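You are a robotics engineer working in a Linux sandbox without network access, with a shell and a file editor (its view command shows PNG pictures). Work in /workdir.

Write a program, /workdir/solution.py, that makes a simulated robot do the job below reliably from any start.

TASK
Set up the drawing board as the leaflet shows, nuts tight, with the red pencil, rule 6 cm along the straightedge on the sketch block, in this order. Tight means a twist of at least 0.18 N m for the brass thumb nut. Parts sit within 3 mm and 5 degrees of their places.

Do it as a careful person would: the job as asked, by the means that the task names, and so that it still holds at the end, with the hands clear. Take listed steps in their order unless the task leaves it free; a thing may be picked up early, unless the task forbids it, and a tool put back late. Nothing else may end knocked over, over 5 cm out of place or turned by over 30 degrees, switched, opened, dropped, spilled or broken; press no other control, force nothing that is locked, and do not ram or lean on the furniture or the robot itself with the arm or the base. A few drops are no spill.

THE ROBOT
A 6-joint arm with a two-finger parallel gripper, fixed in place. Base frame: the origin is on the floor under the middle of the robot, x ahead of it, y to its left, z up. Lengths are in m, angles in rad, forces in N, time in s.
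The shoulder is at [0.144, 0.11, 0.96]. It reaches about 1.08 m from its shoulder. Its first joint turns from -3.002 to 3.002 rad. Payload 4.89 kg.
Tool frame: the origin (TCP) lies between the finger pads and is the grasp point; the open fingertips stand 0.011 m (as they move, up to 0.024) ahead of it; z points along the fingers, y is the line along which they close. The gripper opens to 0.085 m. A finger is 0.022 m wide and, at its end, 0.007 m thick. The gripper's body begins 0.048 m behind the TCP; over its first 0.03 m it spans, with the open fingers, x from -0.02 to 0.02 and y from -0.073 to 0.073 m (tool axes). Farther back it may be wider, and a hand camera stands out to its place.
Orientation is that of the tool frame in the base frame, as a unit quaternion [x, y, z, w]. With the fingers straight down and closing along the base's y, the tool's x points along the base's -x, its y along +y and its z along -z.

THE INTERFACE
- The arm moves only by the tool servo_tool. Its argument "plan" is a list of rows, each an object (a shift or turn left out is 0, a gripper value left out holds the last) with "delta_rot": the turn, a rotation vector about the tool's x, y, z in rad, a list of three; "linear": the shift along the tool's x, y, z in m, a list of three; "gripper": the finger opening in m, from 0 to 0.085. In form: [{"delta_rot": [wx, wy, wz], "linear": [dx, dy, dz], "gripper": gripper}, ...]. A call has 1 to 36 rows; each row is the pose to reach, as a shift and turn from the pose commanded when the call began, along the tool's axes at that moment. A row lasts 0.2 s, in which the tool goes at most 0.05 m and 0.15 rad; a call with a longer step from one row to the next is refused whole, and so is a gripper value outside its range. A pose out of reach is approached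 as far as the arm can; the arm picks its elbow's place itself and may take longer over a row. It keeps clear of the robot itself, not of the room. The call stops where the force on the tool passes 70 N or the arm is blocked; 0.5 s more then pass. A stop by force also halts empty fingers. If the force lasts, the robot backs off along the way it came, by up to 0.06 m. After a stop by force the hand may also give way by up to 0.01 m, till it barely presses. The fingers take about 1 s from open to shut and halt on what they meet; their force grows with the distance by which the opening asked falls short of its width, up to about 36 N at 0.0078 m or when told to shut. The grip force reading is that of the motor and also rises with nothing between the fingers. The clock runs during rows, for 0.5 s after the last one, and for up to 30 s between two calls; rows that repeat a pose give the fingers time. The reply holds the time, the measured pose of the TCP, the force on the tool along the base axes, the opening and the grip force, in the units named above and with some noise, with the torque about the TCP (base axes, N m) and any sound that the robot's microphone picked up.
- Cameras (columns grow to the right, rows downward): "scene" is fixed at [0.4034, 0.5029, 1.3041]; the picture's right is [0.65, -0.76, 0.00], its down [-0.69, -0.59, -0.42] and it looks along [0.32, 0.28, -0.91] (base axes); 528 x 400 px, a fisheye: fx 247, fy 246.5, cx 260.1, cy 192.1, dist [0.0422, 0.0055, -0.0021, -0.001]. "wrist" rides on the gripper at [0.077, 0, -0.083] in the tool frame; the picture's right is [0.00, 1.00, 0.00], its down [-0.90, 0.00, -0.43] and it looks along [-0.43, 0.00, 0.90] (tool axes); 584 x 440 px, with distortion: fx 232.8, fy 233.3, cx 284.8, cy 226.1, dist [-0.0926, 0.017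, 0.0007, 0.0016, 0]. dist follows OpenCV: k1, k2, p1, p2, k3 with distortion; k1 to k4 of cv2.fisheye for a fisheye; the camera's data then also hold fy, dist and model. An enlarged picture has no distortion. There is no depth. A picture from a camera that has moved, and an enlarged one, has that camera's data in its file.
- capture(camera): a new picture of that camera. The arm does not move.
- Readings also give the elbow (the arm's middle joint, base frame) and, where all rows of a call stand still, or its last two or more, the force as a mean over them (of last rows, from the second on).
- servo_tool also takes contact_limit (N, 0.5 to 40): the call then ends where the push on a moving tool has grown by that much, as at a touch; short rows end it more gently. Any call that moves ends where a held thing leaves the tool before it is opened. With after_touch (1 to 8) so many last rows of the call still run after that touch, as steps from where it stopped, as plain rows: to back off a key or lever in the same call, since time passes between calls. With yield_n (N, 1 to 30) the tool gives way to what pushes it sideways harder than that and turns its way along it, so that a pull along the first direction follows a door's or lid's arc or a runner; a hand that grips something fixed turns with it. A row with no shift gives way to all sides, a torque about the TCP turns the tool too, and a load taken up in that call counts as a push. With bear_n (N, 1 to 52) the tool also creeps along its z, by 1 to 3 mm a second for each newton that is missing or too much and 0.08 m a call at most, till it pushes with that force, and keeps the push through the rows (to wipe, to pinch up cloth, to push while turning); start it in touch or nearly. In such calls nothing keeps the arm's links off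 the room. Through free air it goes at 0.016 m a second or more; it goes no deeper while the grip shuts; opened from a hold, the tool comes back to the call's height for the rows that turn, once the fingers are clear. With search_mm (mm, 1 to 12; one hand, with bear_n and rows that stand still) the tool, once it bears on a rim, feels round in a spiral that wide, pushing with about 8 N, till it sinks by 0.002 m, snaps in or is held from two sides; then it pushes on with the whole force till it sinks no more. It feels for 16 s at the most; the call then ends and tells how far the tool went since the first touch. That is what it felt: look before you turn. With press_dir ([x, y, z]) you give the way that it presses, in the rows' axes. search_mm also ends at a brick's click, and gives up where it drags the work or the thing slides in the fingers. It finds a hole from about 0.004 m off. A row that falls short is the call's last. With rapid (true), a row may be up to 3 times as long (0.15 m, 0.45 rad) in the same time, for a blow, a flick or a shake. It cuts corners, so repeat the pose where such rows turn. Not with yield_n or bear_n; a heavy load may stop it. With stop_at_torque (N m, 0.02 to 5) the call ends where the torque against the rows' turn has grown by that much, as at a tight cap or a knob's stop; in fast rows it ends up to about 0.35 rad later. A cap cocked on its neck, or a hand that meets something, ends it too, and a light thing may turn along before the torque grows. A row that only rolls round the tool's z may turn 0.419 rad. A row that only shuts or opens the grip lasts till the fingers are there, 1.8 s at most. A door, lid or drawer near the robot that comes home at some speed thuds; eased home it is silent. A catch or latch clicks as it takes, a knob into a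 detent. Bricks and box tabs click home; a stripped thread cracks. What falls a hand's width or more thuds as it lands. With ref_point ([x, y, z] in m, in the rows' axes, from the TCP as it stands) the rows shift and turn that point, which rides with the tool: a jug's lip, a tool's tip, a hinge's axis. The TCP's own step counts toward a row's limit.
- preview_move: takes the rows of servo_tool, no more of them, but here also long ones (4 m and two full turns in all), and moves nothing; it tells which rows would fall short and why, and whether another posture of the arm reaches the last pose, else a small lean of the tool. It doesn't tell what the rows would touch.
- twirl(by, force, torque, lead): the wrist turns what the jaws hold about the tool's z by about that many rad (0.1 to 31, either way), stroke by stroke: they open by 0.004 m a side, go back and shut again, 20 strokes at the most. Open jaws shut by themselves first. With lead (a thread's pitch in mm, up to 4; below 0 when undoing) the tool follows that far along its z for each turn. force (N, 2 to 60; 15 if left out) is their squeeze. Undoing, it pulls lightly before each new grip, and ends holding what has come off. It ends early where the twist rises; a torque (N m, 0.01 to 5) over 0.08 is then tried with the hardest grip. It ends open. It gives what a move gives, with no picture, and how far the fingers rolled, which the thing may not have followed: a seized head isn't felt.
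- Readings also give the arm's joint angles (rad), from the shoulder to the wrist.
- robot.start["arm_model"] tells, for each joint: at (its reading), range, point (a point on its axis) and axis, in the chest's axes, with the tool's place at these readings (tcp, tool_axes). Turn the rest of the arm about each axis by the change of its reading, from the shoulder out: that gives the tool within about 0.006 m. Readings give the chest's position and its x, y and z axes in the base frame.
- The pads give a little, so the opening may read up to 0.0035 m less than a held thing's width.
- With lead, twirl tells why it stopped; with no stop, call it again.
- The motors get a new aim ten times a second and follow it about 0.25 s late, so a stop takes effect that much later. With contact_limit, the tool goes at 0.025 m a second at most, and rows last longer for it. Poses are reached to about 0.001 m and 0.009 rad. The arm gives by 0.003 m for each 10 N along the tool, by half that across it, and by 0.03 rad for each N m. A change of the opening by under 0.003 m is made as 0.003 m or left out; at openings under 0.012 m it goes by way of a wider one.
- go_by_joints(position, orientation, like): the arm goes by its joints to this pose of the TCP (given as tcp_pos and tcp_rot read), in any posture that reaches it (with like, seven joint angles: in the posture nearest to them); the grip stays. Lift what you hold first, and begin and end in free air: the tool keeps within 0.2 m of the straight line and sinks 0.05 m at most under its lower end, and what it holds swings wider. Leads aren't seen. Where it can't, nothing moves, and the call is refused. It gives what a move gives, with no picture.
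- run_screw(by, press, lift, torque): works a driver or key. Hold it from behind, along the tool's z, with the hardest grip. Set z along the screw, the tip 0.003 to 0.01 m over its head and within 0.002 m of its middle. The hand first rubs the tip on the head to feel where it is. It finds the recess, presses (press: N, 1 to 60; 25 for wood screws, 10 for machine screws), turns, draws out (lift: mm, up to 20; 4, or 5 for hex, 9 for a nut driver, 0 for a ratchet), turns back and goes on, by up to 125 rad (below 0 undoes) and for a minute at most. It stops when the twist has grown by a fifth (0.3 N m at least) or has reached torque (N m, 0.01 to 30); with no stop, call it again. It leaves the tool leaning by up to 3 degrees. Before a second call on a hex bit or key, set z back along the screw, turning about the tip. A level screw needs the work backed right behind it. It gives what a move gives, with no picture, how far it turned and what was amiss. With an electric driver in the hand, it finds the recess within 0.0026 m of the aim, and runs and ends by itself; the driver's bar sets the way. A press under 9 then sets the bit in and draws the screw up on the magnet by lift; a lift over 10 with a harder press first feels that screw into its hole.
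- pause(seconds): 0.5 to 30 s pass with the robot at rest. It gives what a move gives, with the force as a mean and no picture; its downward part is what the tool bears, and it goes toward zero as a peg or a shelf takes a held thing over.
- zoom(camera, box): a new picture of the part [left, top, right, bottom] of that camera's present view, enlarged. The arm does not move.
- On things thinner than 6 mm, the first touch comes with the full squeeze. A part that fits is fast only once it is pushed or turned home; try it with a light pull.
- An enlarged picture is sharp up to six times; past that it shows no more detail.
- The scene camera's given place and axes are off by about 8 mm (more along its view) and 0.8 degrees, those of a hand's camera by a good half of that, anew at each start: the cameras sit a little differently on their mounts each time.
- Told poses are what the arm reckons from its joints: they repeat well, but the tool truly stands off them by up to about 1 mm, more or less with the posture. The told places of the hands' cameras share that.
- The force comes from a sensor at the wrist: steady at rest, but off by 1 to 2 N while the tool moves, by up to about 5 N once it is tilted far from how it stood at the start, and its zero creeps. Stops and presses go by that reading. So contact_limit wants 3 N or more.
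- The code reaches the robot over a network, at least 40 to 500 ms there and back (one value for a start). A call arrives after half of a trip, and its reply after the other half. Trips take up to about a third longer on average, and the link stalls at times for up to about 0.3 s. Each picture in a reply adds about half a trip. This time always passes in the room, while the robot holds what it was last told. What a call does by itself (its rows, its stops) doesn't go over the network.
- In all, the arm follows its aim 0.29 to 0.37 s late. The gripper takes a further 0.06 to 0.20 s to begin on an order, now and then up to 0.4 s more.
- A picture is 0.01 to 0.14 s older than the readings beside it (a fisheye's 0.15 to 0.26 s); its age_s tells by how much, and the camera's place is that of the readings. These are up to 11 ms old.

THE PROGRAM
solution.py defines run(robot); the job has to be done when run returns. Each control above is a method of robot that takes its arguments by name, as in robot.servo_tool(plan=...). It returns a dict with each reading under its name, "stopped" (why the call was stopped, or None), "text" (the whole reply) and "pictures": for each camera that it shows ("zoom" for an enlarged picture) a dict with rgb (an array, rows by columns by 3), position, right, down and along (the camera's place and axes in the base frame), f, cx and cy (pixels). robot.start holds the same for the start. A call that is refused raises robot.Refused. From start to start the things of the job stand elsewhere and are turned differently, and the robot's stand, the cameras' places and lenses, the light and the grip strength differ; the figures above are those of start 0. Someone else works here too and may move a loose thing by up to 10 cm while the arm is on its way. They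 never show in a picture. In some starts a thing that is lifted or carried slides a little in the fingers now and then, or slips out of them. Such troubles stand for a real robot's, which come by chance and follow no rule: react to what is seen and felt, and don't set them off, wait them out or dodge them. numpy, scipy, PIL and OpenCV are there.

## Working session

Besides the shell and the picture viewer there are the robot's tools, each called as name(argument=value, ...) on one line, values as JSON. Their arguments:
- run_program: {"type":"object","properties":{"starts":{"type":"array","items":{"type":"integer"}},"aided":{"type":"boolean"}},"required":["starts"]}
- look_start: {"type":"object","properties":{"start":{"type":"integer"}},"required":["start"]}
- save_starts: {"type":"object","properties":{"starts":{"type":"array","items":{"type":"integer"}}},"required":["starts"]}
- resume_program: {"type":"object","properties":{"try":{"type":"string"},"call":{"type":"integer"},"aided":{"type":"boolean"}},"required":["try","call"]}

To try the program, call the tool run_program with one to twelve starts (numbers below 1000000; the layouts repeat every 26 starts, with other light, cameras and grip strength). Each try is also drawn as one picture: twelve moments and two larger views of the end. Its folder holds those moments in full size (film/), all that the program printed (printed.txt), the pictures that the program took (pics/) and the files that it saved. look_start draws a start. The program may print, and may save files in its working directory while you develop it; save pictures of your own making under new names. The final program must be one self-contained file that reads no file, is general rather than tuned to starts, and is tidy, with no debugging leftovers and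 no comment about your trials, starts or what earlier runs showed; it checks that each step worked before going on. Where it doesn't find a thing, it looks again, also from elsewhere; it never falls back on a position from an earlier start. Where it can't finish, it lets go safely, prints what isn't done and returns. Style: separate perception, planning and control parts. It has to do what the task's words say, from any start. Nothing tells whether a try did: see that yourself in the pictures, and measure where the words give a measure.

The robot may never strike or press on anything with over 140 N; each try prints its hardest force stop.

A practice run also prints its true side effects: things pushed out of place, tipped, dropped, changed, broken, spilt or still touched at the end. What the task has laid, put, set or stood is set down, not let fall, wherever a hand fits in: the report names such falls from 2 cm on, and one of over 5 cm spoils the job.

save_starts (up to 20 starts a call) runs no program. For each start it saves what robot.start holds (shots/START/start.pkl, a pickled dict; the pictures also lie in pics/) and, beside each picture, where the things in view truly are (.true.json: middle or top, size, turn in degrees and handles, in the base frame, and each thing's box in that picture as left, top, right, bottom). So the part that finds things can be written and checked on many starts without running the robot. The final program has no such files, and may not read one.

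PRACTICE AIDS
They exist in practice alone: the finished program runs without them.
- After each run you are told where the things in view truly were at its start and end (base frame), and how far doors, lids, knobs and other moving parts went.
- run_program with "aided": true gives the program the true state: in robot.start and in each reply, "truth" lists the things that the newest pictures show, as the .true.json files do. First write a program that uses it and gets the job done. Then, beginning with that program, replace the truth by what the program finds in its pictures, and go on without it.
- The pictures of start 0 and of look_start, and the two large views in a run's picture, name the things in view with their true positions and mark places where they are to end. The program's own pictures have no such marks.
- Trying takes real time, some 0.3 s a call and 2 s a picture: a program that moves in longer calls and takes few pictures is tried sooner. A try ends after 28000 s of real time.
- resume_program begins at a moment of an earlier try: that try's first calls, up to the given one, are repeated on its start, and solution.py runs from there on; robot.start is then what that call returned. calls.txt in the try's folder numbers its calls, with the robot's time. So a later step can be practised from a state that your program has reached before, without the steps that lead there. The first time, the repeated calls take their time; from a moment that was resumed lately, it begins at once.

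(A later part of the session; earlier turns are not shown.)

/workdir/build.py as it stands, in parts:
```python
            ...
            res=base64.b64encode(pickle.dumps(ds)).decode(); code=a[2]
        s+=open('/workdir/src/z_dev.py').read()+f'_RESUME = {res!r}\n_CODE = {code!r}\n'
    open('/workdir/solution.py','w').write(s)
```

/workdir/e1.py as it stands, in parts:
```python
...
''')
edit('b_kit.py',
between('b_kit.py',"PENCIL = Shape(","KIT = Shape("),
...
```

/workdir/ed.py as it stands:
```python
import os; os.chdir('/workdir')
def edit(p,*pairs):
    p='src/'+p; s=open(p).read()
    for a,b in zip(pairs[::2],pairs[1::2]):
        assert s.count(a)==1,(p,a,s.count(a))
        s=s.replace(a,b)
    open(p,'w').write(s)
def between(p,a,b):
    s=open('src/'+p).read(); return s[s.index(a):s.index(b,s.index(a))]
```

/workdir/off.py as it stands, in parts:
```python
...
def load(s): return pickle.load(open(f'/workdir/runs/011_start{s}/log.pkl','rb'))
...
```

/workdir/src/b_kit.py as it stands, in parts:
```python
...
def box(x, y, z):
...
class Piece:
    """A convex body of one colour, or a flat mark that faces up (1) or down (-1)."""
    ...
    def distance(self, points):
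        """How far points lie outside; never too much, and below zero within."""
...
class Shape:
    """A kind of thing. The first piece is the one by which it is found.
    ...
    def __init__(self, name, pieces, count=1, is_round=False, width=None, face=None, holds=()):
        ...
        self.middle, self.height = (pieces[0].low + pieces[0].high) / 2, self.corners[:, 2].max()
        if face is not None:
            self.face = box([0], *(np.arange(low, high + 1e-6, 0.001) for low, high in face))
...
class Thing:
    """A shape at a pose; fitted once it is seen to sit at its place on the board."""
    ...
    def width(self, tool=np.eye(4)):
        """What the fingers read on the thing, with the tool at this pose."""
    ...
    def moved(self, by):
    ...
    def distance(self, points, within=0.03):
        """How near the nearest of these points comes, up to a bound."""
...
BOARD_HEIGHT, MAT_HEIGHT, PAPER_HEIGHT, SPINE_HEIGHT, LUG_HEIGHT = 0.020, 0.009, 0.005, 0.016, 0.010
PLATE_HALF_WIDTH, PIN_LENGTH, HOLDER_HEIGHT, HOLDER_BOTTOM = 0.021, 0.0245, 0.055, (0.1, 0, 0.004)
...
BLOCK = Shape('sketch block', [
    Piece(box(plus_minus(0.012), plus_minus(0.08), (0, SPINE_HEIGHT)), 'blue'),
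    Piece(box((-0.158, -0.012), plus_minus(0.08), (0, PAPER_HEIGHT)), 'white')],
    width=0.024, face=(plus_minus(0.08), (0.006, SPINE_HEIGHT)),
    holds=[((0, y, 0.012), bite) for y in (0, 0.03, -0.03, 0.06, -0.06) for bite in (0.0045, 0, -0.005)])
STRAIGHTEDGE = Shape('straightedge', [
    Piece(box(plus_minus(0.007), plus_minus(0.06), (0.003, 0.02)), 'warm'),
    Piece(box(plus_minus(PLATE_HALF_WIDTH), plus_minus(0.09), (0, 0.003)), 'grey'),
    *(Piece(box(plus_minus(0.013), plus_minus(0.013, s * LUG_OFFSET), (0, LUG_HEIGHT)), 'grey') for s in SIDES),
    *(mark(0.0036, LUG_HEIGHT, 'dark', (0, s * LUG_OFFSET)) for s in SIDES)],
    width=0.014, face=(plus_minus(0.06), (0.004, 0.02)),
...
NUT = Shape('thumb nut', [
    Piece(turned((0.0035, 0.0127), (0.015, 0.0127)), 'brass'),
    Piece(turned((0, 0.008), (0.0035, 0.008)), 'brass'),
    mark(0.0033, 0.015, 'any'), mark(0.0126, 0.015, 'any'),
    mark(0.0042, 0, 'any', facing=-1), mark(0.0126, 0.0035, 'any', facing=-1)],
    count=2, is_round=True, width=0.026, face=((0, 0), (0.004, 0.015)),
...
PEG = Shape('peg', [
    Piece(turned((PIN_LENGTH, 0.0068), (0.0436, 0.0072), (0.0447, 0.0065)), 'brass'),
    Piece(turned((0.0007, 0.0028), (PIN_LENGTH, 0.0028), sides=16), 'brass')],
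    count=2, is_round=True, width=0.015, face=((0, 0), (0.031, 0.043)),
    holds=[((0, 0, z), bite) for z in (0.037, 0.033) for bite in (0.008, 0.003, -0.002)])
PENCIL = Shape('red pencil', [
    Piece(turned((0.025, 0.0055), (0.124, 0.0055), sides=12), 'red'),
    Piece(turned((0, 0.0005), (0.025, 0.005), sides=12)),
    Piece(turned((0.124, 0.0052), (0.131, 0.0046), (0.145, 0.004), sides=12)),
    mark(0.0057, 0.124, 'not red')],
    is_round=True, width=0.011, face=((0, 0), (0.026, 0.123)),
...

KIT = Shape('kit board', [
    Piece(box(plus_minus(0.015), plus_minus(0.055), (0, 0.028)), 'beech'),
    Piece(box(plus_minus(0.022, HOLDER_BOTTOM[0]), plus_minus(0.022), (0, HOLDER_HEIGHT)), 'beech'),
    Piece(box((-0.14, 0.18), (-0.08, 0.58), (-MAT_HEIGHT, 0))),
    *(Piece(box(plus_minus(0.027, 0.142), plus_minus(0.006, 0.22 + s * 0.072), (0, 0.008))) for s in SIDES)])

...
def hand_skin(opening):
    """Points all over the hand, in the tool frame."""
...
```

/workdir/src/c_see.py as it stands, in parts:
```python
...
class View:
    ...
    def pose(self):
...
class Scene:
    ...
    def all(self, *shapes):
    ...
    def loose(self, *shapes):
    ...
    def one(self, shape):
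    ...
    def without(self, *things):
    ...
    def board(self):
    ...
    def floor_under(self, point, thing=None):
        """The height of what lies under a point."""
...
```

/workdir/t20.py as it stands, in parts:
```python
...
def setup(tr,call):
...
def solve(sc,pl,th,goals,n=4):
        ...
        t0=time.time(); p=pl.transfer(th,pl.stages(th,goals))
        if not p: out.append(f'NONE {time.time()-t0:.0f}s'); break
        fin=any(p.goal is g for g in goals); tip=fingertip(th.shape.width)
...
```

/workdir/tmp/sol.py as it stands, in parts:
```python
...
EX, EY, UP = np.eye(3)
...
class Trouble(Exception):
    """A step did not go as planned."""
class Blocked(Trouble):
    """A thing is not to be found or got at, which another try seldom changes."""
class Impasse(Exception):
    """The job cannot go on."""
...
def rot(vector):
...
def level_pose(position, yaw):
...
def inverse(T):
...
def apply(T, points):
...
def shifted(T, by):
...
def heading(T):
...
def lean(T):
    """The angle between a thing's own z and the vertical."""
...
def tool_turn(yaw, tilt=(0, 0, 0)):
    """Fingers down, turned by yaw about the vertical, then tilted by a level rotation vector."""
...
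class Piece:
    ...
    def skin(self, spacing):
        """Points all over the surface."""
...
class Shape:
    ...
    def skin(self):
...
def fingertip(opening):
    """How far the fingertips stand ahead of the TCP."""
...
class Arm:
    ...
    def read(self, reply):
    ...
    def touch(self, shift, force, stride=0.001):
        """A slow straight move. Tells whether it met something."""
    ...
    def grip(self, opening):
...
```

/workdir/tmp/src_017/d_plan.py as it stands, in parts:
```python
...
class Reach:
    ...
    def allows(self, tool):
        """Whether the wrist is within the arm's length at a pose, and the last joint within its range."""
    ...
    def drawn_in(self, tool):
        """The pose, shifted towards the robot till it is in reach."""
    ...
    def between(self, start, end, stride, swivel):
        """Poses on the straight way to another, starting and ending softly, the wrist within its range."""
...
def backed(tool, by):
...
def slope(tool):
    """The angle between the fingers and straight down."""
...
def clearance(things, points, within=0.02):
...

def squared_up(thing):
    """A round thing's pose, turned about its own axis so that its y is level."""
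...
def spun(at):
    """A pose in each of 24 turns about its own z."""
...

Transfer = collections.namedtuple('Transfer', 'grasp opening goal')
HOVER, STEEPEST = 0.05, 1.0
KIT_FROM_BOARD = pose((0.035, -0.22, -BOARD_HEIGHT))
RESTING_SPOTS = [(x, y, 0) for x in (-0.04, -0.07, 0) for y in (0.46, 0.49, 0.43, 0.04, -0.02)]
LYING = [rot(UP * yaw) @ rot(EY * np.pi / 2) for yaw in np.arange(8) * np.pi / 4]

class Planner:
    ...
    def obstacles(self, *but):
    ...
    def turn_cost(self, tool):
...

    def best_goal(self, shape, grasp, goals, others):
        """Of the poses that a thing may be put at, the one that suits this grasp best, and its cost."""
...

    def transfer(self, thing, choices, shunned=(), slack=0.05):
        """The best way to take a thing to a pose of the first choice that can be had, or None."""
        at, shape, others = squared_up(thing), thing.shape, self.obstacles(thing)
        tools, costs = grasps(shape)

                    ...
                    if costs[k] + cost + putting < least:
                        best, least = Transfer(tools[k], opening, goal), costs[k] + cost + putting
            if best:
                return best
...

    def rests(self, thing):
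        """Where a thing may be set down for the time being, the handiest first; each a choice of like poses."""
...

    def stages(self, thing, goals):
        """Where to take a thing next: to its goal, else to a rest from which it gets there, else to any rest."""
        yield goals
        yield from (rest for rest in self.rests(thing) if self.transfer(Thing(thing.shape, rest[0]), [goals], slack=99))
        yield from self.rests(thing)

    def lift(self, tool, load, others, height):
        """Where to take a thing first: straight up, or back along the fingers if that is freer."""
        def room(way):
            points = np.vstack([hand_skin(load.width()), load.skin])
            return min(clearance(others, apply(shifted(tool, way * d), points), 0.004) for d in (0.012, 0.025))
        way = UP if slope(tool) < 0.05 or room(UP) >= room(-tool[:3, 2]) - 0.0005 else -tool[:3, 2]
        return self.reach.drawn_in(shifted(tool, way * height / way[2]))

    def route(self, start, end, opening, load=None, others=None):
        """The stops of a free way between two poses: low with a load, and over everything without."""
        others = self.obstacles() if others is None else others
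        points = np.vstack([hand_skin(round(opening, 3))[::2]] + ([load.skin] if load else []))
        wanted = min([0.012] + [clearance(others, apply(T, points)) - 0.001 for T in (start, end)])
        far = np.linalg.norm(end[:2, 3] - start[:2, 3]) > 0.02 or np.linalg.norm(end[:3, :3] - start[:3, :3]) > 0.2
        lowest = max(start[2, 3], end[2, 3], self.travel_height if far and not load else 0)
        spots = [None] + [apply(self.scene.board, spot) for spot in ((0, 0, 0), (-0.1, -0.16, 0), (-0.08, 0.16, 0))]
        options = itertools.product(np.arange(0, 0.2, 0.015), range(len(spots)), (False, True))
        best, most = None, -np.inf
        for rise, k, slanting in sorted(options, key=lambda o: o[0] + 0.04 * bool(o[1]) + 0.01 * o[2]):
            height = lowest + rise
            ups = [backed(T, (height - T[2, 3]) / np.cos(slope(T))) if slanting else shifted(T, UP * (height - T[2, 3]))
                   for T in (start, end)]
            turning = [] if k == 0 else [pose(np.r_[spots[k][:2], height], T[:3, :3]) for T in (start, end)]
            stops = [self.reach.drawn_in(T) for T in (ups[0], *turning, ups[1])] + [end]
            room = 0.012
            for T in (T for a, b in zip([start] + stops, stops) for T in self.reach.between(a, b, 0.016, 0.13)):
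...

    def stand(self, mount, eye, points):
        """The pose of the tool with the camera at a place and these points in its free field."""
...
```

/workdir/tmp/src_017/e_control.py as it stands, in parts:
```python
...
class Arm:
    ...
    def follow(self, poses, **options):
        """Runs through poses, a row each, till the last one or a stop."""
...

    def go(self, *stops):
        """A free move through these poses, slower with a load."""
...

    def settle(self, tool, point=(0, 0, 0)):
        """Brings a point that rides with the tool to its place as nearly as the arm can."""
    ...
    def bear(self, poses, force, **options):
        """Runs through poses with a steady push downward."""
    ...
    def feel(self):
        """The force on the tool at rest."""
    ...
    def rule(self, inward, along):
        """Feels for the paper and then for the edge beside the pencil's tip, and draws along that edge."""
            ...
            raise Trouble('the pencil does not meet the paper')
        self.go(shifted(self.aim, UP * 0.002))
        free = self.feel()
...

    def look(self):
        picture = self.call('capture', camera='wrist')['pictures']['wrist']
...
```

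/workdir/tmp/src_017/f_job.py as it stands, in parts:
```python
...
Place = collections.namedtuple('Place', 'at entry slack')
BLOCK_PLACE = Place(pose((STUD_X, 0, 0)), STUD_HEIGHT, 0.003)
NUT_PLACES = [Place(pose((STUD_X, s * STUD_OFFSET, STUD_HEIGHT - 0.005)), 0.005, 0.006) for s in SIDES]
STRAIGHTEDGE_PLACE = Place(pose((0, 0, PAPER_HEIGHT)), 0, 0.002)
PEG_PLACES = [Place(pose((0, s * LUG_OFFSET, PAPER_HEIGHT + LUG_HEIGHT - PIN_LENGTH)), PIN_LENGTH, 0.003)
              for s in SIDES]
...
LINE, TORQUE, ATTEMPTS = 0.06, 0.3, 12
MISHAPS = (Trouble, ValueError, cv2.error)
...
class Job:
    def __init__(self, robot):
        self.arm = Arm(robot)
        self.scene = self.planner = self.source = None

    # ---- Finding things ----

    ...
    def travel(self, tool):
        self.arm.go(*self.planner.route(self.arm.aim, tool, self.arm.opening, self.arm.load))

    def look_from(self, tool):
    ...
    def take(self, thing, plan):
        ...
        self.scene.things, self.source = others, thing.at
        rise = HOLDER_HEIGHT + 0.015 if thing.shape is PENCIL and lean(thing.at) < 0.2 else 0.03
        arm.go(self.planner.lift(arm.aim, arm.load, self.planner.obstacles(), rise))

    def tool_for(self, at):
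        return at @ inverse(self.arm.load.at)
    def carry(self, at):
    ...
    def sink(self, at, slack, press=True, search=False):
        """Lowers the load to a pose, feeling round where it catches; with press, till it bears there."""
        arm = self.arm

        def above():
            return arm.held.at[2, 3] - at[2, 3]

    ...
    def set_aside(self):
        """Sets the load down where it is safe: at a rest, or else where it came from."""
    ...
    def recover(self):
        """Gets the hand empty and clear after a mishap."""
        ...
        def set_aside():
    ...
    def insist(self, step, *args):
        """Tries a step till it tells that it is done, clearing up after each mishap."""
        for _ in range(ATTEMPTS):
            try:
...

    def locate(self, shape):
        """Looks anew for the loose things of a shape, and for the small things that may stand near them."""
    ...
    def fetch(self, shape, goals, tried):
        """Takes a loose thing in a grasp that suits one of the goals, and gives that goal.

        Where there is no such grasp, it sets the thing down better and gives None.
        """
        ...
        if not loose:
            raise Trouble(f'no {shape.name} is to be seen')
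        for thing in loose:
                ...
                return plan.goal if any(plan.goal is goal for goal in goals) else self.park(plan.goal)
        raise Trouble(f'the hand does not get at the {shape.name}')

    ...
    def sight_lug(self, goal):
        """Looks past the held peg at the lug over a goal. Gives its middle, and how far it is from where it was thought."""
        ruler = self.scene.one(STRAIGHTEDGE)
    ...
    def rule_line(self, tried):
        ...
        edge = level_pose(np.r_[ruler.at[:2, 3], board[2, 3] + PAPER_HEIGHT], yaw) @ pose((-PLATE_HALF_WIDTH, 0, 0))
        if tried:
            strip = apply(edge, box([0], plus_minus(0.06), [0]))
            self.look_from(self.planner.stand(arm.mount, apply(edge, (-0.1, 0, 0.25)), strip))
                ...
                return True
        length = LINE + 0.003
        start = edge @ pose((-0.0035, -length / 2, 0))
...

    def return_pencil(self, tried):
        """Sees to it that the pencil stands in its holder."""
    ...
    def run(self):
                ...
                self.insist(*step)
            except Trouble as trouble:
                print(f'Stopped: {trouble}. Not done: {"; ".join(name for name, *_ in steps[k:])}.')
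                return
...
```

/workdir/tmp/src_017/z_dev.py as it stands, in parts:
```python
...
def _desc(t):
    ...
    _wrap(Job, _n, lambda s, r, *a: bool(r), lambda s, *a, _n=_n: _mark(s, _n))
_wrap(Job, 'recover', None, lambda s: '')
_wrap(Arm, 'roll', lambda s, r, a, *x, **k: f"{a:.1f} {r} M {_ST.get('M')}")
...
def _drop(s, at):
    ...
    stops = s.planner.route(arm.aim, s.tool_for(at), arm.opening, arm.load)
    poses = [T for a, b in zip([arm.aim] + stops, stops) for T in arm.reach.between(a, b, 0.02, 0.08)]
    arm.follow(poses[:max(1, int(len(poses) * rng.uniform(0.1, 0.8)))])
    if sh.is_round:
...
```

```bash
cd /workdir && cat > e3.py <<'E'
from ed import *
edit('d_plan.py',
'''RESTING_SPOTS = [(x, y, 0) for x in (-0.04, -0.07, 0) for y in (0.46, 0.49, 0.43, 0.04, -0.02)]
''','',
between('d_plan.py','    def rests(self, thing):','    def stages('),
'''    def resting_spots(self, thing, others):
        """Three spots of the mat, well apart, that are near a thing and leave room round it."""
        grid = box(*(np.arange(MAT.low[k], MAT.high[k], 0.01) for k in (0, 1)), [0])
        spots, room = apply(self.scene.one(KIT).at, grid), np.minimum(grid - MAT.low, MAT.high - grid)[:, :2].min(1)
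        for other in others:
            for piece in other.shape.solids:
                if apply(other.at, piece.corners)[:, 2].max() > spots[0, 2] + 0.004:
                    room = np.minimum(room, piece.distance(apply(inverse(other.at), spots + 0.004 * UP)))
        costs = np.linalg.norm(spots - thing.middle, axis=1) + 6 * np.maximum(0, thing.shape.size / 2 + 0.04 - room)
        for _ in range(3):
            spot = spots[costs.argmin()]
            costs[np.linalg.norm(spots - spot, axis=1) < 0.1] = np.inf
            yield spot

    def rests(self, thing):
        """Where a thing may be set down for the time being, the handiest first; each a choice of like poses."""
        shape, others = thing.shape, self.obstacles(thing)
        if shape is PENCIL:
            yield spun(self.scene.holder)
        turns = {NUT: [np.eye(3), *LYING, rot(EX * np.pi)], PEG: [np.eye(3), *LYING], PENCIL: LYING}
        for spot, turn in itertools.product(self.resting_spots(thing, others),
                                            turns.get(shape, [rot(UP * heading(thing.at))])):
            corners = shape.corners @ turn.T
            spare = 0.004 if abs(turn[2, 2]) < 0.5 else 0
            at = pose(spot - np.r_[(corners.min(0) + corners.max(0))[:2] / 2, corners[:, 2].min() - spare], turn)
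            if clearance(others, Thing(shape, shifted(at, 0.015 * UP)).skin) > 0.012:
                yield spun(at) if shape.is_round else [at]

''',
between('d_plan.py','    def lift(self','    def stand(self'),
'''    def lift(self, tool, load):
        """Where to take a thing first: just clear of all, straight up or back along the fingers if that is freer."""
        others, points = self.obstacles(), np.vstack([hand_skin(load.width()), load.skin])

        def room(way):
            return min(clearance(others, apply(shifted(tool, way * d), points), 0.004) for d in (0.012, 0.025))

        way = UP if slope(tool) < 0.05 or room(UP) >= room(-tool[:3, 2]) - 0.0005 else -tool[:3, 2]
        ups = [shifted(tool, way * height / way[2]) for height in np.arange(0.014, 0.08, 0.004)]
        return self.reach.drawn_in(next((T for T in ups if clearance(others, apply(T, load.skin)) > 0.01), ups[-1]))

    def route(self, start, end, opening, load):
        """The stops of a free way between two poses; without a load it passes over everything.

        A load that is to be stood up or laid down is turned before it is carried off.
        """
        others = self.obstacles()
        points = np.vstack([hand_skin(round(opening, 3))[::2]] + ([load.skin] if load else []))
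        wanted = min([0.012] + [clearance(others, apply(T, points)) - 0.001 for T in (start, end)])
        far = np.linalg.norm(end[:2, 3] - start[:2, 3]) > 0.02 or np.linalg.norm(end[:3, :3] - start[:3, :3]) > 0.2
        lowest = max(start[2, 3], end[2, 3], self.travel_height if far and not load else 0)
        tipping = load and abs(lean(start @ load.at) - lean(end @ load.at)) > 0.5
        spots = [start[:3, 3] if tipping else None, *apply(self.scene.board, TURNING_SPOTS)]
        options = itertools.product(np.arange(0, 0.2, 0.015), range(len(spots)), (False, True))
        best, most = None, -np.inf
        for rise, k, slanting in sorted(options, key=lambda o: o[0] + 0.04 * bool(o[1]) + 0.01 * o[2]):
            height = lowest + rise
            ups = [backed(T, (height - T[2, 3]) / np.cos(slope(T))) if slanting else shifted(T, UP * (height - T[2, 3]))
                   for T in (start, end)]
            turning = [] if spots[k] is None else [pose(np.r_[spots[k][:2], height], T[:3, :3]) for T in (start, end)]
            stops = [self.reach.drawn_in(T) for T in (ups[0], *turning, ups[1])] + [end]
            room = 0.012
            for T in (T for a, b in zip([start] + stops, stops) for T in self.reach.between(a, b, 0.016, 0.13)):
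                room = clearance(others, apply(T, points), room)
                if room <= most:
                    break
            if room >= wanted:
                return stops
            if room > most:
                best, most = stops, room
        if most < 0.001:
            raise Trouble('there is no free way')
        return best

    def lowered(self, way, opening, load):
        """The same way, let down as far as it stays free, so that the load could not fall far."""
        others, points = self.obstacles(), np.vstack([hand_skin(round(opening, 3))[::2], load.skin])
        margin = 0.01 + 0.04 * load.shape.size

        def least_height(tool):
            while (spare := clearance(others, apply(tool, points), margin + 0.03) - margin) > 0.002:
                tool = shifted(tool, -UP * spare)
            return tool[2, 3]

        heights = np.array([way[0][2, 3], *map(least_height, way[1:-1]), way[-1][2, 3]])
        apart = np.abs(np.subtract.outer(*[np.arange(len(way))] * 2))
        heights = (heights - 0.007 * np.maximum(apart - 1, 0)).max(1)
        return [shifted(T, UP * min(0, height - T[2, 3])) for T, height in zip(way, heights)]

''',
'''LYING = [''','''TURNING_SPOTS = [(0, 0, 0), (-0.1, -0.16, 0), (-0.08, 0.16, 0)]
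LYING = [''')
edit('b_kit.py',
'''KIT = Shape('kit board', [''','''MAT = Piece(box((-0.14, 0.18), (-0.08, 0.58), (-MAT_HEIGHT, 0)))

KIT = Shape('kit board', [''',
'''    Piece(box((-0.14, 0.18), (-0.08, 0.58), (-MAT_HEIGHT, 0))),
''','''    MAT,
''',
'''        if face is not None:''','''        self.size = np.ptp(self.corners, axis=0).max()
        if face is not None:''')
edit('e_control.py',
between('e_control.py','    def go(self','    def settle('),
'''    def way(self, *stops):
        """The rows of a move through these poses, slower with a load."""
        pace = (0.013, 0.08) if self.load else (0.042, 0.12)
        return [T for a, b in zip((self.aim, *stops), stops) for T in self.reach.between(a, b, *pace)]

    def run(self, way):
        """A move through free air."""
        self.follow(way + way[-1:])
        if self.stopped or np.linalg.norm(way[-1][:3, 3] - self.pose[:3, 3]) > 0.006:
            raise Trouble(f'a move fell short ({self.stopped or "out of reach"})')

    def go(self, *stops):
        self.run(self.way(*stops))

''',
between('e_control.py','        self.go(shifted(self.aim, UP * 0.002))','    def look('),
'''        self.go(shifted(self.aim, UP * 0.0013))
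        free = self.feel()
        for _ in range(14):
            self.follow([shifted(self.aim, inward * 0.0007)] * 2)
            if (free - self.feel()) @ inward > 2:
                break
        else:
            raise Trouble('the pencil does not meet the straightedge')
        self.bear([self.aim] * 8, 3.5)
        self.bear([shifted(self.aim, along * min(1, k / 32)) for k in range(1, 35)], 3.5)
        self.go(shifted(self.aim, UP * 0.003 - inward * 0.001), shifted(self.aim, UP * 0.02 - inward * 0.004))

''')
edit('f_job.py',
'''        self.arm.go(*self.planner.route(self.arm.aim, tool, self.arm.opening, self.arm.load))
''','''        arm = self.arm
        way = arm.way(*self.planner.route(arm.aim, tool, arm.opening, arm.load))
        arm.run(self.planner.lowered(way, arm.opening, arm.load) if arm.load else way)
''',
'''        rise = HOLDER_HEIGHT + 0.015 if thing.shape is PENCIL and lean(thing.at) < 0.2 else 0.03
        arm.go(self.planner.lift(arm.aim, arm.load, self.planner.obstacles(), rise))
''','''        arm.go(self.planner.lift(arm.aim, arm.load))
''',
between('f_job.py','''        for _ in range(ATTEMPTS):''','    def locate('),
'''        blocked = 0
        for _ in range(ATTEMPTS):
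            try:
                if step(*args):
                    return
            except MISHAPS as mishap:
                print(f'Mishap: {mishap}.')
                self.recover()
                blocked += isinstance(mishap, Blocked)
                if blocked == 3:
                    raise Impasse(mishap) from None
        raise Impasse('it failed again and again')

''',
"raise Trouble(f'no {shape.name} is to be seen')","raise Blocked(f'no {shape.name} is to be seen')",
"raise Trouble(f'the hand does not get at the {shape.name}')","raise Blocked(f'the hand does not get at the {shape.name}')",
'''            except Trouble as trouble:
                print(f'Stopped: {trouble}.''','''            except Impasse as impasse:
                print(f'Stopped: {impasse}.''',
'''        self.scene = self.planner = self.source = None
''','''        self.scene = self.planner = self.source = None
        self.ruled = False
''',
'''        if tried:
            strip''','''        if self.ruled:
            strip''',
between('f_job.py','        length = LINE + 0.003','    def return_pencil('),
'''        length, inward = LINE + 0.004, edge[:3, 0]
        starts = spun(edge @ pose((-0.0045, -length / 2, 0)))
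        self.locate(PENCIL)
        self.insist(self.return_pencil, [])
        if self.fetch(PENCIL, starts[::6], tried) is not None:
            start = min(starts, key=lambda at: self.planner.ruling_cost(self.tool_for(at), inward))
            self.carry(shifted(start, UP * 0.02))
            arm.settle(self.tool_for(shifted(start, UP * 0.008)), arm.load.at[:3, 3])
            arm.rule(inward, edge[:3, 1] * length)
            self.ruled = True
            self.set_aside()
        return False

''',
'''        """Looks past the held peg at the lug over a goal. Gives its middle, and how far it is from where it was thought."""''',
'''        """Looks past the held peg at the lug over a goal. Gives its middle, and how far off that seems to lie."""''')
edit('d_plan.py','''    def best_goal(''','''    def ruling_cost(self, tool, inward):
        """Fingers that close across the straightedge keep the pencil firmly against it."""
        return self.turn_cost(tool) + abs(tool[:3, 0] @ inward) if self.reach.allows(tool) else np.inf

    def best_goal(''')
edit('z_dev.py',"""    poses = [T for a, b in zip([arm.aim] + stops, stops) for T in arm.reach.between(a, b, 0.02, 0.08)]
""","""    poses = s.planner.lowered(arm.way(*stops), arm.opening, arm.load)
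""")
E
python3 e3.py; cat > t31.py <<'E'
from t20 import *
import matplotlib
E
python3 -c "import matplotlib" ; cat > t31.py <<'E'
from t20 import *
def way(pl,start,end,load):
    stops=pl.route(start,end,load.width(),load); w=[T for a,b in zip([start]+stops,stops) for T in pl.reach.between(a,b,0.013,0.08)]
    return w,pl.lowered(w,load.width(),load)
for tr in sys.argv[1:]:
    L=log(tr); seen=set()
    for c,nm,d in L['states']:
        if nm not in ('fit_part','rule_line'): continue
        sc,pl=setup(tr,c); names=[(t.shape,t.fitted) for t in sc.things]
        for shape,place in ((BLOCK,BLOCK_PLACE),(NUT,NUT_PLACES[0]),(NUT,NUT_PLACES[1]),(STRAIGHTEDGE,STRAIGHTEDGE_PLACE),(PEG,PEG_PLACES[0]),(PEG,PEG_PLACES[1]),(PENCIL,Place(pose((-0.025,-0.032,0.005)),0,0))):
            if not any(np.linalg.norm(t.at[:2,3]-apply(sc.board,place.at[:3,3])[:2])<0.01 for t in sc.all(shape)): break
        key=(shape.name,place.at[1,3])
        if key in seen or not sc.loose(shape): continue
        seen.add(key); goal=sc.board@place.at
        if shape is STRAIGHTEDGE: goal=goal@level_pose((0,0,0),np.pi)
        th=min(sc.loose(shape),key=lambda t:np.linalg.norm(t.middle-goal[:3,3])); 
        if np.linalg.norm(th.middle-goal[:3,3])<0.05: continue
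        p=pl.transfer(th,[spun(goal) if shape.is_round else [goal]])
        if not p: print('none',shape.name); continue
        tool=squared_up(th)@p.grasp; load=Thing(shape,inverse(p.grasp)); sc.things=sc.without(th); t0=time.time()
        up=pl.lift(tool,load); w,lo=way(pl,up,shifted(p.goal,UP*(place.entry+(0.016 if place.entry else 0.03)))@p.grasp,load); dt=time.time()-t0
        pts=np.vstack([hand_skin(load.width()),load.skin]); oth=pl.obstacles()
        cl=min(clearance(oth,apply(pose((a[:3,3]*f+b[:3,3]*(1-f)),a[:3,:3]),pts)) for a,b in zip(lo,lo[1:]) for f in (0,.5))
        print(tr,shape.name,f'lift {(up[2,3]-tool[2,3])*1000:.0f} t{dt:.1f} clear {cl*1000:.0f} z',' '.join(f'{(load.moved(T).corners[:,2].min()-sc.board[2,3])*1000:.0f}' for T in lo[::2]))
E
python3 t31.py 015_start4 015_start7 015_start10
```

```text
015_start4 sketch block lift 14 t0.1 clear 16 z -3 -2 -2 -3 -3 -3 -3 7 15 21 35 42 42 42 42 43 43 43 43 43 43
015_start4 thumb nut lift 30 t0.3 clear 11 z 12 17 16 21 35 39 41 43 52 66 73 73 66 52 38 29 27 28 27 32 38 38 38 38 38 43
015_start4 thumb nut lift 18 t0.0 clear 11 z 43 38 38 30 37 38 38 43
015_start4 straightedge lift 14 t0.1 clear 14 z 4 7 15 29 43 50 50 50 50 50 43 29 24 28 35
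015_start4 peg lift 14 t0.2 clear 6 z -3 15 25 24 23 23 16 16 15 14 28 42 42 42 35 21 17 22 36 36 29 26 26 26 32
015_start4 peg lift 14 t0.1 clear 12 z -2 19 28 19 17 17 20 20 20 20 28 28 27 27 32
015_start4 red pencil lift 62 t0.1 clear 11 z 46 46 46 46 46 39 25 18 27 34 41 41 40 40 39 41
015_start7 sketch block lift 14 t0.1 clear 16 z -4 -2 -2 -3 -3 -3 -3 7 15 21 35 42 42 42 43 43 43 43 43 43 43
015_start7 thumb nut lift 22 t0.2 clear 11 z -6 -9 -8 -9 -9 -9 -9 -9 -9 -8 -8 -7 -8 -9 -8 -9 -11 -11 -12 -12 -12 -12 -12 -12 -13 -14 -14 -13 -15 -15 -16 -16 -12 -4 10 19 19 21 35 36 36 29 16 16 27 35 38 38 29 27 31 38 38 38 43
015_start7 thumb nut lift 18 t0.0 clear 11 z 43 38 38 30 37 38 38 43
015_start7 straightedge lift 14 t0.1 clear 13 z 4 9 14 28 42 49 49 49 50 50 43 29 24 28 35
015_start7 peg lift 14 t0.1 clear 12 z -3 -8 -8 -8 -8 -8 -8 -8 -8 -8 5 12 17 17 17 20 23 37 37 37 37 30 27 27 27 32
015_start7 peg lift 34 t0.1 clear 12 z 31 27 28 30 37 37 37 37 37 37 37 30 27 27 32
015_start7 red pencil lift 62 t0.1 clear 10 z 45 45 45 45 45 38 24 16 23 34 41 42 43 43 43 35
015_start10 sketch block lift 14 t0.1 clear 16 z -3 -4 -4 -4 -4 -4 10 17 17 17 17 26 40 43 43 43 43 43 43
015_start10 thumb nut lift 14 t0.1 clear 11 z -2 -6 -4 -0 5 9 9 10 18 19 22 26 26 28 38 38 38 43
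015_start10 thumb nut lift 18 t0.0 clear 11 z 43 38 38 30 37 38 38 43
015_start10 straightedge lift 14 t0.1 clear 12 z 5 7 13 27 41 48 49 49 49 49 43 29 24 28 35
015_start10 peg lift 14 t0.1 clear 8 z -2 14 14 14 14 15 15 15 19 19 19 12 17 17 21 25 32 32 32 32 32 26 25 25 32
015_start10 peg lift 38 t0.1 clear 12 z 33 27 27 30 37 37 37 37 37 37 37 30 27 27 32
015_start10 red pencil lift 62 t0.1 clear 12 z 46 46 46 46 46 39 25 16 25 34 41 41 41 41 41 36Traceback (most recent call last):
  File "<string>", line 1, in <module>
    import matplotlib
ModuleNotFoundError: No module named 'matplotlib'
```

```bash
cd /workdir && cat > t23.py <<'E'
from t20 import *
def fallen(kind,rng,wall):
    tr=f'015_start{rng.choice([2,3,4,5,6,7,8,9,10,11])}'; L=log(tr)
    step={'peg':'push_in_peg','nut':'screw_on','nutd':'screw_on','nutu':'screw_on','pencil':'rule_line'}[kind]
    call=[c for c,nm,d in L['states'] if nm==step][0]; sc,pl=setup(tr,call)
    shape={'peg':PEG,'nut':NUT,'pen':PENCIL}[kind[:3]]; th=sc.loose(shape)[0]; others=sc.without(th)
    while True:
        yaw=rng.integers(4)*np.pi/2+rng.normal()*0.02 if wall else rng.uniform(0,6.28)
        turn=rot(EX*np.pi) if kind[-1]=='d' else np.eye(3) if kind[-1]=='u' else rot(UP*yaw)@rot(EY*np.pi/2)
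        p=apply(sc.board,(rng.uniform(-0.11,0.21),rng.uniform(-0.31,0.12),0.1)); c=shape.corners@turn.T
        fl=[sc.floor_under(np.r_[q[:2],p[2]],th) for q in (p+(shape.skin@turn.T)[::5]-c.mean(0))]
        if not (np.ptp(fl)<0.001 and fl[0]<sc.board[2,3]+0.006): continue
        th.at=pose(np.r_[(p-c.mean(0))[:2],fl[0]-c[:,2].min()],turn)
        if not wall: break
        d=rot(UP*yaw)@EY
        for k in range(150):
            if clearance(others,Thing(shape,shifted(th.at,d*0.001*k+UP*0.001)).skin)<0.0004: break
        else: continue
        th.at=shifted(th.at,d*0.001*(k-1)); break
    goals=spun(sc.holder) if shape is PENCIL else spun(sc.board@(PEG_PLACES if shape is PEG else NUT_PLACES)[0].at)
    return tr,sc,pl,th,goals
if __name__=='__main__':
    rng=np.random.default_rng(int(sys.argv[2]))
    for n in range(int(sys.argv[3])):
        tr,sc,pl,th,goals=fallen(sys.argv[1],rng,len(sys.argv)>4); turn=th.at
        print(tr[4:],(apply(inverse(sc.board),th.middle)*1000).round(),round(np.degrees(np.arctan2(turn[1,2],turn[0,2]))),solve(sc,pl,th,goals),flush=True)
E
(timeout 560 python3 t23.py pencil 1 16 > tmp/a.txt; ) & (timeout 560 python3 t23.py pencil 2 14 wall > tmp/b.txt); wait; cat tmp/a.txt; echo; cat tmp/b.txt
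```

```text
start6 [  56. -280.  -14.] -170 0>0 u21 rest l90 11s | 37>53 u9 GOAL 4s
start7 [ -30. -201.  -14.] -59 37>53 u4 GOAL 5s
start8 [ -86. -218.  -14.] 92 52>38 u8 GOAL 4s
start8 [   8. -137.  -14.] -172 NONE 50s
start8 [ -11. -185.  -14.] -144 0>0 u21 rest l90 8s | 45>45 u11 GOAL 1s
start11 [ 126. -251.  -14.] 155 0>0 u12 rest l90 16s | 37>53 u9 GOAL 3s
start4 [158.  -8. -14.] 102 0>0 u21 rest l90 6s | 52>37 u14 GOAL 1s
start5 [ -51. -223.  -14.] -52 45>45 u6 GOAL 3s
start3 [ 122. -192.  -15.] 57 0>15 u16 rest l90 12s | 40>52 u4 GOAL 1s
start11 [ 167. -176.  -14.] -61 0>0 u16 rest l90 9s | 40>53 u4 GOAL 1s
start5 [ -61. -205.  -14.] -87 52>38 u8 GOAL 3s
start11 [ 129. -181.  -14.] -20 0>0 u16 rest l90 6s | 40>53 u4 GOAL 1s
start8 [ 154. -139.  -14.] 53 45>45 u6 GOAL 2s
start4 [145. -53. -14.] 85 NONE 37s
start5 [  77. -200.  -14.] -70 NONE 34s
start10 [ 174. -152.  -15.] 115 0>0 u21 rest l90 7s | 52>38 u14 GOAL 2s

start10 [ 116. -159.  -15.] -179 37>52 u4 GOAL 3s
start8 [ 136. -248.  -14.] 0 37>53 u8 GOAL 3s
start4 [  -4. -131.  -14.] -1 NONE 41s
start9 [  -6. -117.    6.] -1 37>53 u8 GOAL 2s
start4 [201. -31. -14.] -91 45>45 u6 GOAL 3s
start2 [  75. -133.  -15.] 2 NONE 34s
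start11 [  57. -207.  -14.] 89 NONE 45s
start4 [137.  31. -14.] 89 NONE 30s
start2 [  -8. -133.  -15.] 1 NONE 44s
start9 [85. -0. 11.] -91 NONE 35s
start9 [  13. -221.  -15.] -91 NONE 32s
start10 [160. -69. -15.] -92 0>0 u16 rest l90 10s | 52>38 u14 GOAL 1s
start8 [209. -87. -14.] 89 37>53 u8 GOAL 2s
start3 [  58. -218.  -15.] 89 NONE 22s
```

```bash
cd /workdir && cat > e4.py <<'E'
from ed import *
edit('d_plan.py',
"'grasp opening goal')","'grasp opening goal cost')",
'''def squared_up(thing):''','''def elbow_room(things, points):
    """How far each point is from whatever stands higher than the points do."""
    room = np.full(len(points), 0.3)
    for thing in things:
        for piece in thing.shape.solids:
            if apply(thing.at, piece.corners)[:, 2].max() > points[:, 2].min():
                room = np.minimum(room, piece.distance(apply(inverse(thing.at), points)))
    return room


def squared_up(thing):''',
'''shunned=(), slack=0.05):''','''shunned=(), slack=0.05, others=None):''',
'''        at, shape, others = squared_up(thing), thing.shape, self.obstacles(thing)
''','''        at, shape, others = squared_up(thing), thing.shape, others or self.obstacles(thing)
''',
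'''                        best, least = Transfer(tools[k], opening, goal), costs[k] + cost + putting
''','''                        least = costs[k] + cost + putting
                        best = Transfer(tools[k], opening, goal, least)
''',
between('d_plan.py','        spots, room = apply(self.scene.one(KIT)','        costs = np.linalg.norm(spots'),
'''        spots = apply(self.scene.one(KIT).at, grid)
        room = np.c_[(grid - MAT.low)[:, :2], (MAT.high - grid)[:, :2], elbow_room(others, spots + 0.004 * UP)].min(1)
''',
between('d_plan.py','    def stages(','    def lift('),
'''    def stages(self, thing, goals):
        """Where to take a thing next: to its goal, else to a rest, first those from which it best gets there."""
        def prospect(k):
            onward = self.transfer(Thing(thing.shape, rests[k][0]), [goals], slack=0.5, others=self.obstacles(thing))
            return (onward.cost if onward else 20) + 0.15 * k

        yield goals
        if self.transfer(thing, [[squared_up(thing)]], slack=99):
            rests = list(self.rests(thing))
            yield from (rests[k] for k in sorted(range(len(rests)), key=prospect))

    def raking(self, thing):
        """How shut fingers, pressed on a thing's top, roll it out of a tight place: their pose and stroke, or None."""
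        others, hand, core = self.obstacles(thing), hand_skin(0), apply(thing.at, thing.shape.face)
        before, top = elbow_room(others, core), thing.corners[:, 2].max()
        spots = core[np.linspace(0.1 * len(core), 0.9 * len(core), 5).astype(int)]
        best, most = None, 0.0005
        for yaw in heading(squared_up(thing)) + np.arange(8) * np.pi / 4:
            way = rot(UP * yaw) @ EX
            for spot, lap, turn in itertools.product(spots, np.arange(0.003, 0.019, 0.001), (0, np.pi)):
                after = elbow_room(others, core + way * lap)
                gain = np.mean(np.minimum(after, 0.035) - np.minimum(before, 0.035))
                gain -= 0.01 * np.linalg.norm(spot - thing.middle)
                tool = pose(np.r_[spot[:2], top + fingertip(0)] + way * (0.011 - lap), tool_turn(yaw + turn))
                stops = [backed(tool, HOVER), tool, shifted(tool, way * lap), shifted(tool, way * 2 * lap)]
                if gain > most and after.min() > min(before.min(), thing.width() / 2) - 0.001 and all(
                        self.reach.allows(T) and clearance(others, apply(T, hand), 0.002) > 0.0013 for T in stops):
                    best, most = (tool, way * 2 * lap), gain
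        return best

''')
edit('f_job.py',
'''    def tool_for(self, at):''','''    def rake(self, thing, tool, stroke):
        """Presses lightly on a thing's top and rolls it along."""
        arm = self.arm
        arm.grip(0)
        self.travel(backed(tool, HOVER))
        arm.settle(backed(tool, 0.035), (0, 0, HOVER))
        if arm.touch(-UP * 0.04, 3, 0.002) and abs(arm.pose[2, 3] - tool[2, 3]) < 0.003:
            arm.bear([shifted(arm.aim, stroke * part) for part in np.linspace(-0.3, 1.1, 22).clip(0, 1)], 4)
            thing.at = shifted(thing.at, stroke / 2)
        arm.go(backed(arm.aim, HOVER))

    def tool_for(self, at):''',
'''        raise Blocked(f'the hand does not get at the {shape.name}')
''','''        raking = self.planner.raking(loose[0]) if shape.is_round else None
        if not raking:
            raise Blocked(f'the hand does not get at the {shape.name}')
        return self.rake(loose[0], *raking)
''',
"it sets the thing down better and gives None","it sets the thing down better or rakes it free, and gives None")
E
python3 e4.py; python3 - <<'E'
s=open('/workdir/t20.py').read()
s=s.replace("if not p: out.append(f'NONE {time.time()-t0:.0f}s'); break","""if not p:
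            r=pl.raking(th); out.append(f'NONE {time.time()-t0:.0f}s' if not r else f'rake {(r[1][:2]*1000).round()} {time.time()-t0:.0f}s')
            if not r: break
            th.at=shifted(th.at,r[1]/2); continue""").replace("n=4","n=6")
open('/workdir/t20.py','w').write(s)
E
(timeout 560 python3 t23.py pencil 1 16 > tmp/a.txt; ) & (timeout 560 python3 t23.py pencil 2 14 wall > tmp/b.txt); wait; cat tmp/a.txt; echo; cat tmp/b.txt
```

```text
start6 [  56. -280.  -14.] -170 0>0 u21 rest l90 20s | 52>38 u14 GOAL 2s
start7 [ -30. -201.  -14.] -59 37>53 u4 GOAL 3s
start8 [ -86. -218.  -14.] 92 52>38 u8 GOAL 2s
start8 [   8. -137.  -14.] -172 rake [-17. -22.] 18s | 0>0 u16 rest l90 28s | 45>45 u11 GOAL 2s
start8 [ -11. -185.  -14.] -144 0>0 u21 rest l90 32s | 45>45 u11 GOAL 2s
start11 [ 126. -251.  -14.] 155 0>0 u12 rest l90 39s | 52>38 u14 GOAL 2s
start4 [158.  -8. -14.] 102 0>0 u21 rest l90 24s | 52>37 u14 GOAL 1s
start5 [ -51. -223.  -14.] -52 45>45 u6 GOAL 3s
start3 [ 122. -192.  -15.] 57 0>0 u16 rest l90 22s | 45>45 u11 GOAL 2s
start11 [ 167. -176.  -14.] -61 0>0 u16 rest l90 35s | 52>38 u14 GOAL 1s
start5 [ -61. -205.  -14.] -87 52>38 u8 GOAL 2s
start11 [ 129. -181.  -14.] -20 0>0 u16 rest l90 23s | 52>38 u14 GOAL 2s
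start8 [ 154. -139.  -14.] 53 45>45 u6 GOAL 3s
start4 [145. -53. -14.] 85 rake [ 3. 36.] 18s | rake [ 3. 36.] 22s | rake [24. 21.] 26s | 0>0 u21 rest l90 21s | 52>37 u14 GOAL 1s
start5 [  77. -200.  -14.] -70 rake [ 9. 20.] 27s | 23>23 u5 rest l90 44s | 52>38 u14 GOAL 1s
start10 [ 174. -152.  -15.] 115 0>0 u21 rest l90 29s | 52>38 u14 GOAL 1s

start10 [ 116. -159.  -15.] -179 37>52 u4 GOAL 2s
start8 [ 136. -248.  -14.] 0 37>53 u8 GOAL 2s
start4 [  -4. -131.  -14.] -1 rake [ -0. -10.] 16s | rake [ -0. -20.] 17s | rake [-26. -25.] 16s | 0>0 u21 rest l90 18s | 52>37 u14 GOAL 1s
start9 [  -6. -117.    6.] -1 37>53 u8 GOAL 2s
start4 [201. -31. -14.] -91 45>45 u6 GOAL 4s
start2 [  75. -133.  -15.] 2 rake [  0. -14.] 26s | rake [  1. -26.] 29s | 0>0 u21 rest l90 22s | 52>38 u14 GOAL 1s
start11 [  57. -207.  -14.] 89 rake [12. -0.] 35s | rake [24. -0.] 37s | 37>53 u4 GOAL 5s
start4 [137.  31. -14.] 89 rake [12. -0.] 19s | rake [ -1. -36.] 23s | rake [ 8. -9.] 21s | rake [32. -1.] 23s | 0>0 u21 rest l90 23s | 52>37 u14 GOAL 1s
start2 [  -8. -133.  -15.] 1 rake [  0. -14.] 27s | rake [  1. -26.] 28s | 0>0 u21 rest l90 30s | 37>53 u9 GOAL 3s
start9 [85. -0. 11.] -91 rake [-14.   0.] 25s | rake [-28.   1.] 25s | 37>53 u8 GOAL 4s
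```

```bash
cd /workdir && cat > e5.py <<'E'
from ed import *
edit('d_plan.py',
between('d_plan.py','        best, most = None, 0.0005','    def lift('),
'''        options = []
        for yaw, lap in itertools.product(heading(squared_up(thing)) + np.arange(8) * np.pi / 4, np.arange(3, 19) / 1000):
            way = rot(UP * yaw) @ EX
            after = elbow_room(others, core + way * lap)
            gain = np.mean(np.minimum(after, 0.035) - np.minimum(before, 0.035))
            if gain > 0.0005 and after.min() > min(before.min(), thing.width() / 2) - 0.001:
                options += [(gain - 0.01 * np.linalg.norm(spot - thing.middle), 2 * lap * way,
                             pose(np.r_[spot[:2], top + fingertip(0)] + way * (0.011 - lap), tool_turn(yaw + turn)))
                            for spot in spots for turn in (0, np.pi)]
        for _, stroke, tool in sorted(options, key=lambda option: -option[0]):
            stops = tool, shifted(tool, stroke / 2), shifted(tool, stroke), backed(tool, HOVER)
            if all(self.reach.allows(T) and clearance(others, apply(T, hand), 0.002) > 0.0013 for T in stops):
                return tool, stroke
        return None

''')
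E
python3 e5.py; (timeout 570 python3 t23.py peg 1 24 wall > tmp/a.txt; ) & (timeout 280 python3 t23.py nut 2 14 wall > tmp/b.txt;  timeout 280 python3 t23.py nutd 2 10 wall >> tmp/b.txt); wait; cat tmp/a.txt; echo; cat tmp/b.txt
```

```text
start6 [ 158. -128.  -13.] 1 0>0 u13 rest l90 22s | 37>52 u11 GOAL 1s
start5 [ 139. -190.  -13.] 179 NONE 8s
start3 [139.   3. -13.] 91 0>0 u13 rest l90 26s | 45>45 u10 GOAL 1s
start4 [-62.  85.   7.] 180 52>37 u8 GOAL 1s
start6 [85. 11. 12.] -90 0>0 u13 rest l90 31s | 45>45 u10 GOAL 0s
start2 [  14. -277.  -13.] -89 0>0 u13 rest l90 58s | 45>45 u10 GOAL 1s
start3 [173. -87. -13.] 1 rake [  1. -36.] 9s | 0>0 u13 rest l90 32s | 37>53 u11 GOAL 3s
start10 [169. -58. -14.] 178 0>0 u13 rest l90 44s | 37>53 u11 GOAL 1s
start4 [  57. -142.  -13.] 87 37>53 u6 rest l0 39s | 0>0 u13 GOAL 0s
start2 [  54. -152.  -13.] 92 0>0 u13 rest l90 52s | 37>53 u11 GOAL 1s
start4 [138.  33. -13.] 91 0>15 u13 rest l90 38s | 45>45 u10 GOAL 1s
start9 [ 105. -249.  -13.] -90 22>22 u4 rest l90 49s | 45>45 u10 GOAL 1s
start4 [204.  58. -13.] 0 0>15 u13 rest l90 29s | 45>45 u10 GOAL 1s
start10 [-49.  94.   7.] -179 30>30 u5 rest l90 29s | 45>45 u10 GOAL 1s
start8 [  55. -140.  -13.] 88 37>53 u6 rest l0 47s | 0>0 u13 GOAL 0s

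start10 [  64. -267.   -8.] 89 rake [ 13. -13.] 12s | rake [ 25. -26.] 10s | 15>0 u12 rest l90 17s | 54>38 u12 GOAL 0s
start5 [ 111. -139.   -8.] 1 0>45 u12 rest l90 15s | 37>53 u12 GOAL 0s
start8 [ -71. -189.   -7.] -2 40>53 u6 GOAL 1s
start6 [ 155. -184.   -7.] -180 45>15 u12 rest l90 26s | 45>45 u12 GOAL 0s
start6 [   7. -235.   -7.] -91 0>0 u12 rest l90 22s | 47>45 u12 GOAL 1s
start9 [ 80. -44.  18.] -89 47>45 u6 GOAL 2s
start2 [  69. -139.   -8.] -1 0>0 u12 rest l90 31s | 37>53 u12 GOAL 0s
start9 [-25. -90.  13.] -1 45>45 u9 GOAL 0s
start7 [  14. -157.   18.] -179 52>37 u12 GOAL 0s
start2 [ -54. -139.   -8.] 1 0>0 u12 rest l90 24s | 37>53 u12 GOAL 0s
start9 [  65. -212.   -8.] 87 15>0 u12 rest l90 23s | 52>37 u12 GOAL 0s
start5 [   7. -204.   -8.] -92 0>0 u12 rest l90 27s | 37>53 u12 GOAL 1s
start11 [  63. -263.   -7.] 91 0>0 u12 rest l90 28s | 54>38 u12 GOAL 0s
start10 [ 120. -139.   -8.] -2 0>45 u12 rest l90 24s | 37>53 u12 GOAL 1s
start10 [  64. -269.  -15.] -90 NONE 21s
start5 [ -50. -285.  -15.] -90 52>38 u8 rest l90 31s | 45>45 u12 GOAL 0s
start7 [  63. -245.  -14.] -90 7>7 u7 rest l180 41s | 45>45 u8 rest l90 27s | 45>45 u12 GOAL 0s
start9 [   6. -268.  -15.] -90 NONE 18s
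start11 [  56. -154.   11.] -90 53>38 u12 rest l90 16s | 37>53 u12 GOAL 0s
start8 [ 80. -13.  11.] -90 45>45 u8 rest l90 11s | 37>53 u12 GOAL 0s
start8 [ 157. -256.  -14.] -90 52>38 u8 rest l90 38s | 45>45 u12 GOAL 0s
start3 [ 86. -93.   6.] -90 52>38 u8 rest l90 21s | 47>45 u12 GOAL 0s
```

```bash
cd /workdir && cat > e6.py <<'E'
from ed import *
edit('d_plan.py',
'''        others, hand, core = self.obstacles(thing), hand_skin(0), apply(thing.at, thing.shape.face)
''','''        others, hand, core = self.obstacles(thing), hand_skin(0), apply(thing.at, thing.shape.face) + 0.002 * UP
''')
edit('z_dev.py',"_wrap(Job, 'recover'","_wrap(Job, 'rake', lambda s, r, t, *a: _desc(t), lambda s, t, T, st: f'{_desc(t)} stroke {st*1000} tool {T[:3,3]}')\n_wrap(Job, 'recover'")
E
python3 e6.py; python3 build.py dev; awk 'length>120' src/[a-f]_*.py
```

```text
        spots = lead + np.linspace(-0.002, 0.002, 9)[:, None, None] * axis + np.outer(np.linspace(-0.003, 0.003, 25), side)
        for yaw, lap in itertools.product(heading(squared_up(thing)) + np.arange(8) * np.pi / 4, np.arange(3, 19) / 1000):
                thing.fitted = np.linalg.norm(off[:2, 3]) + askew < place.slack and off[2, 3] < 0.0025 and lean(off) < 0.07
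```

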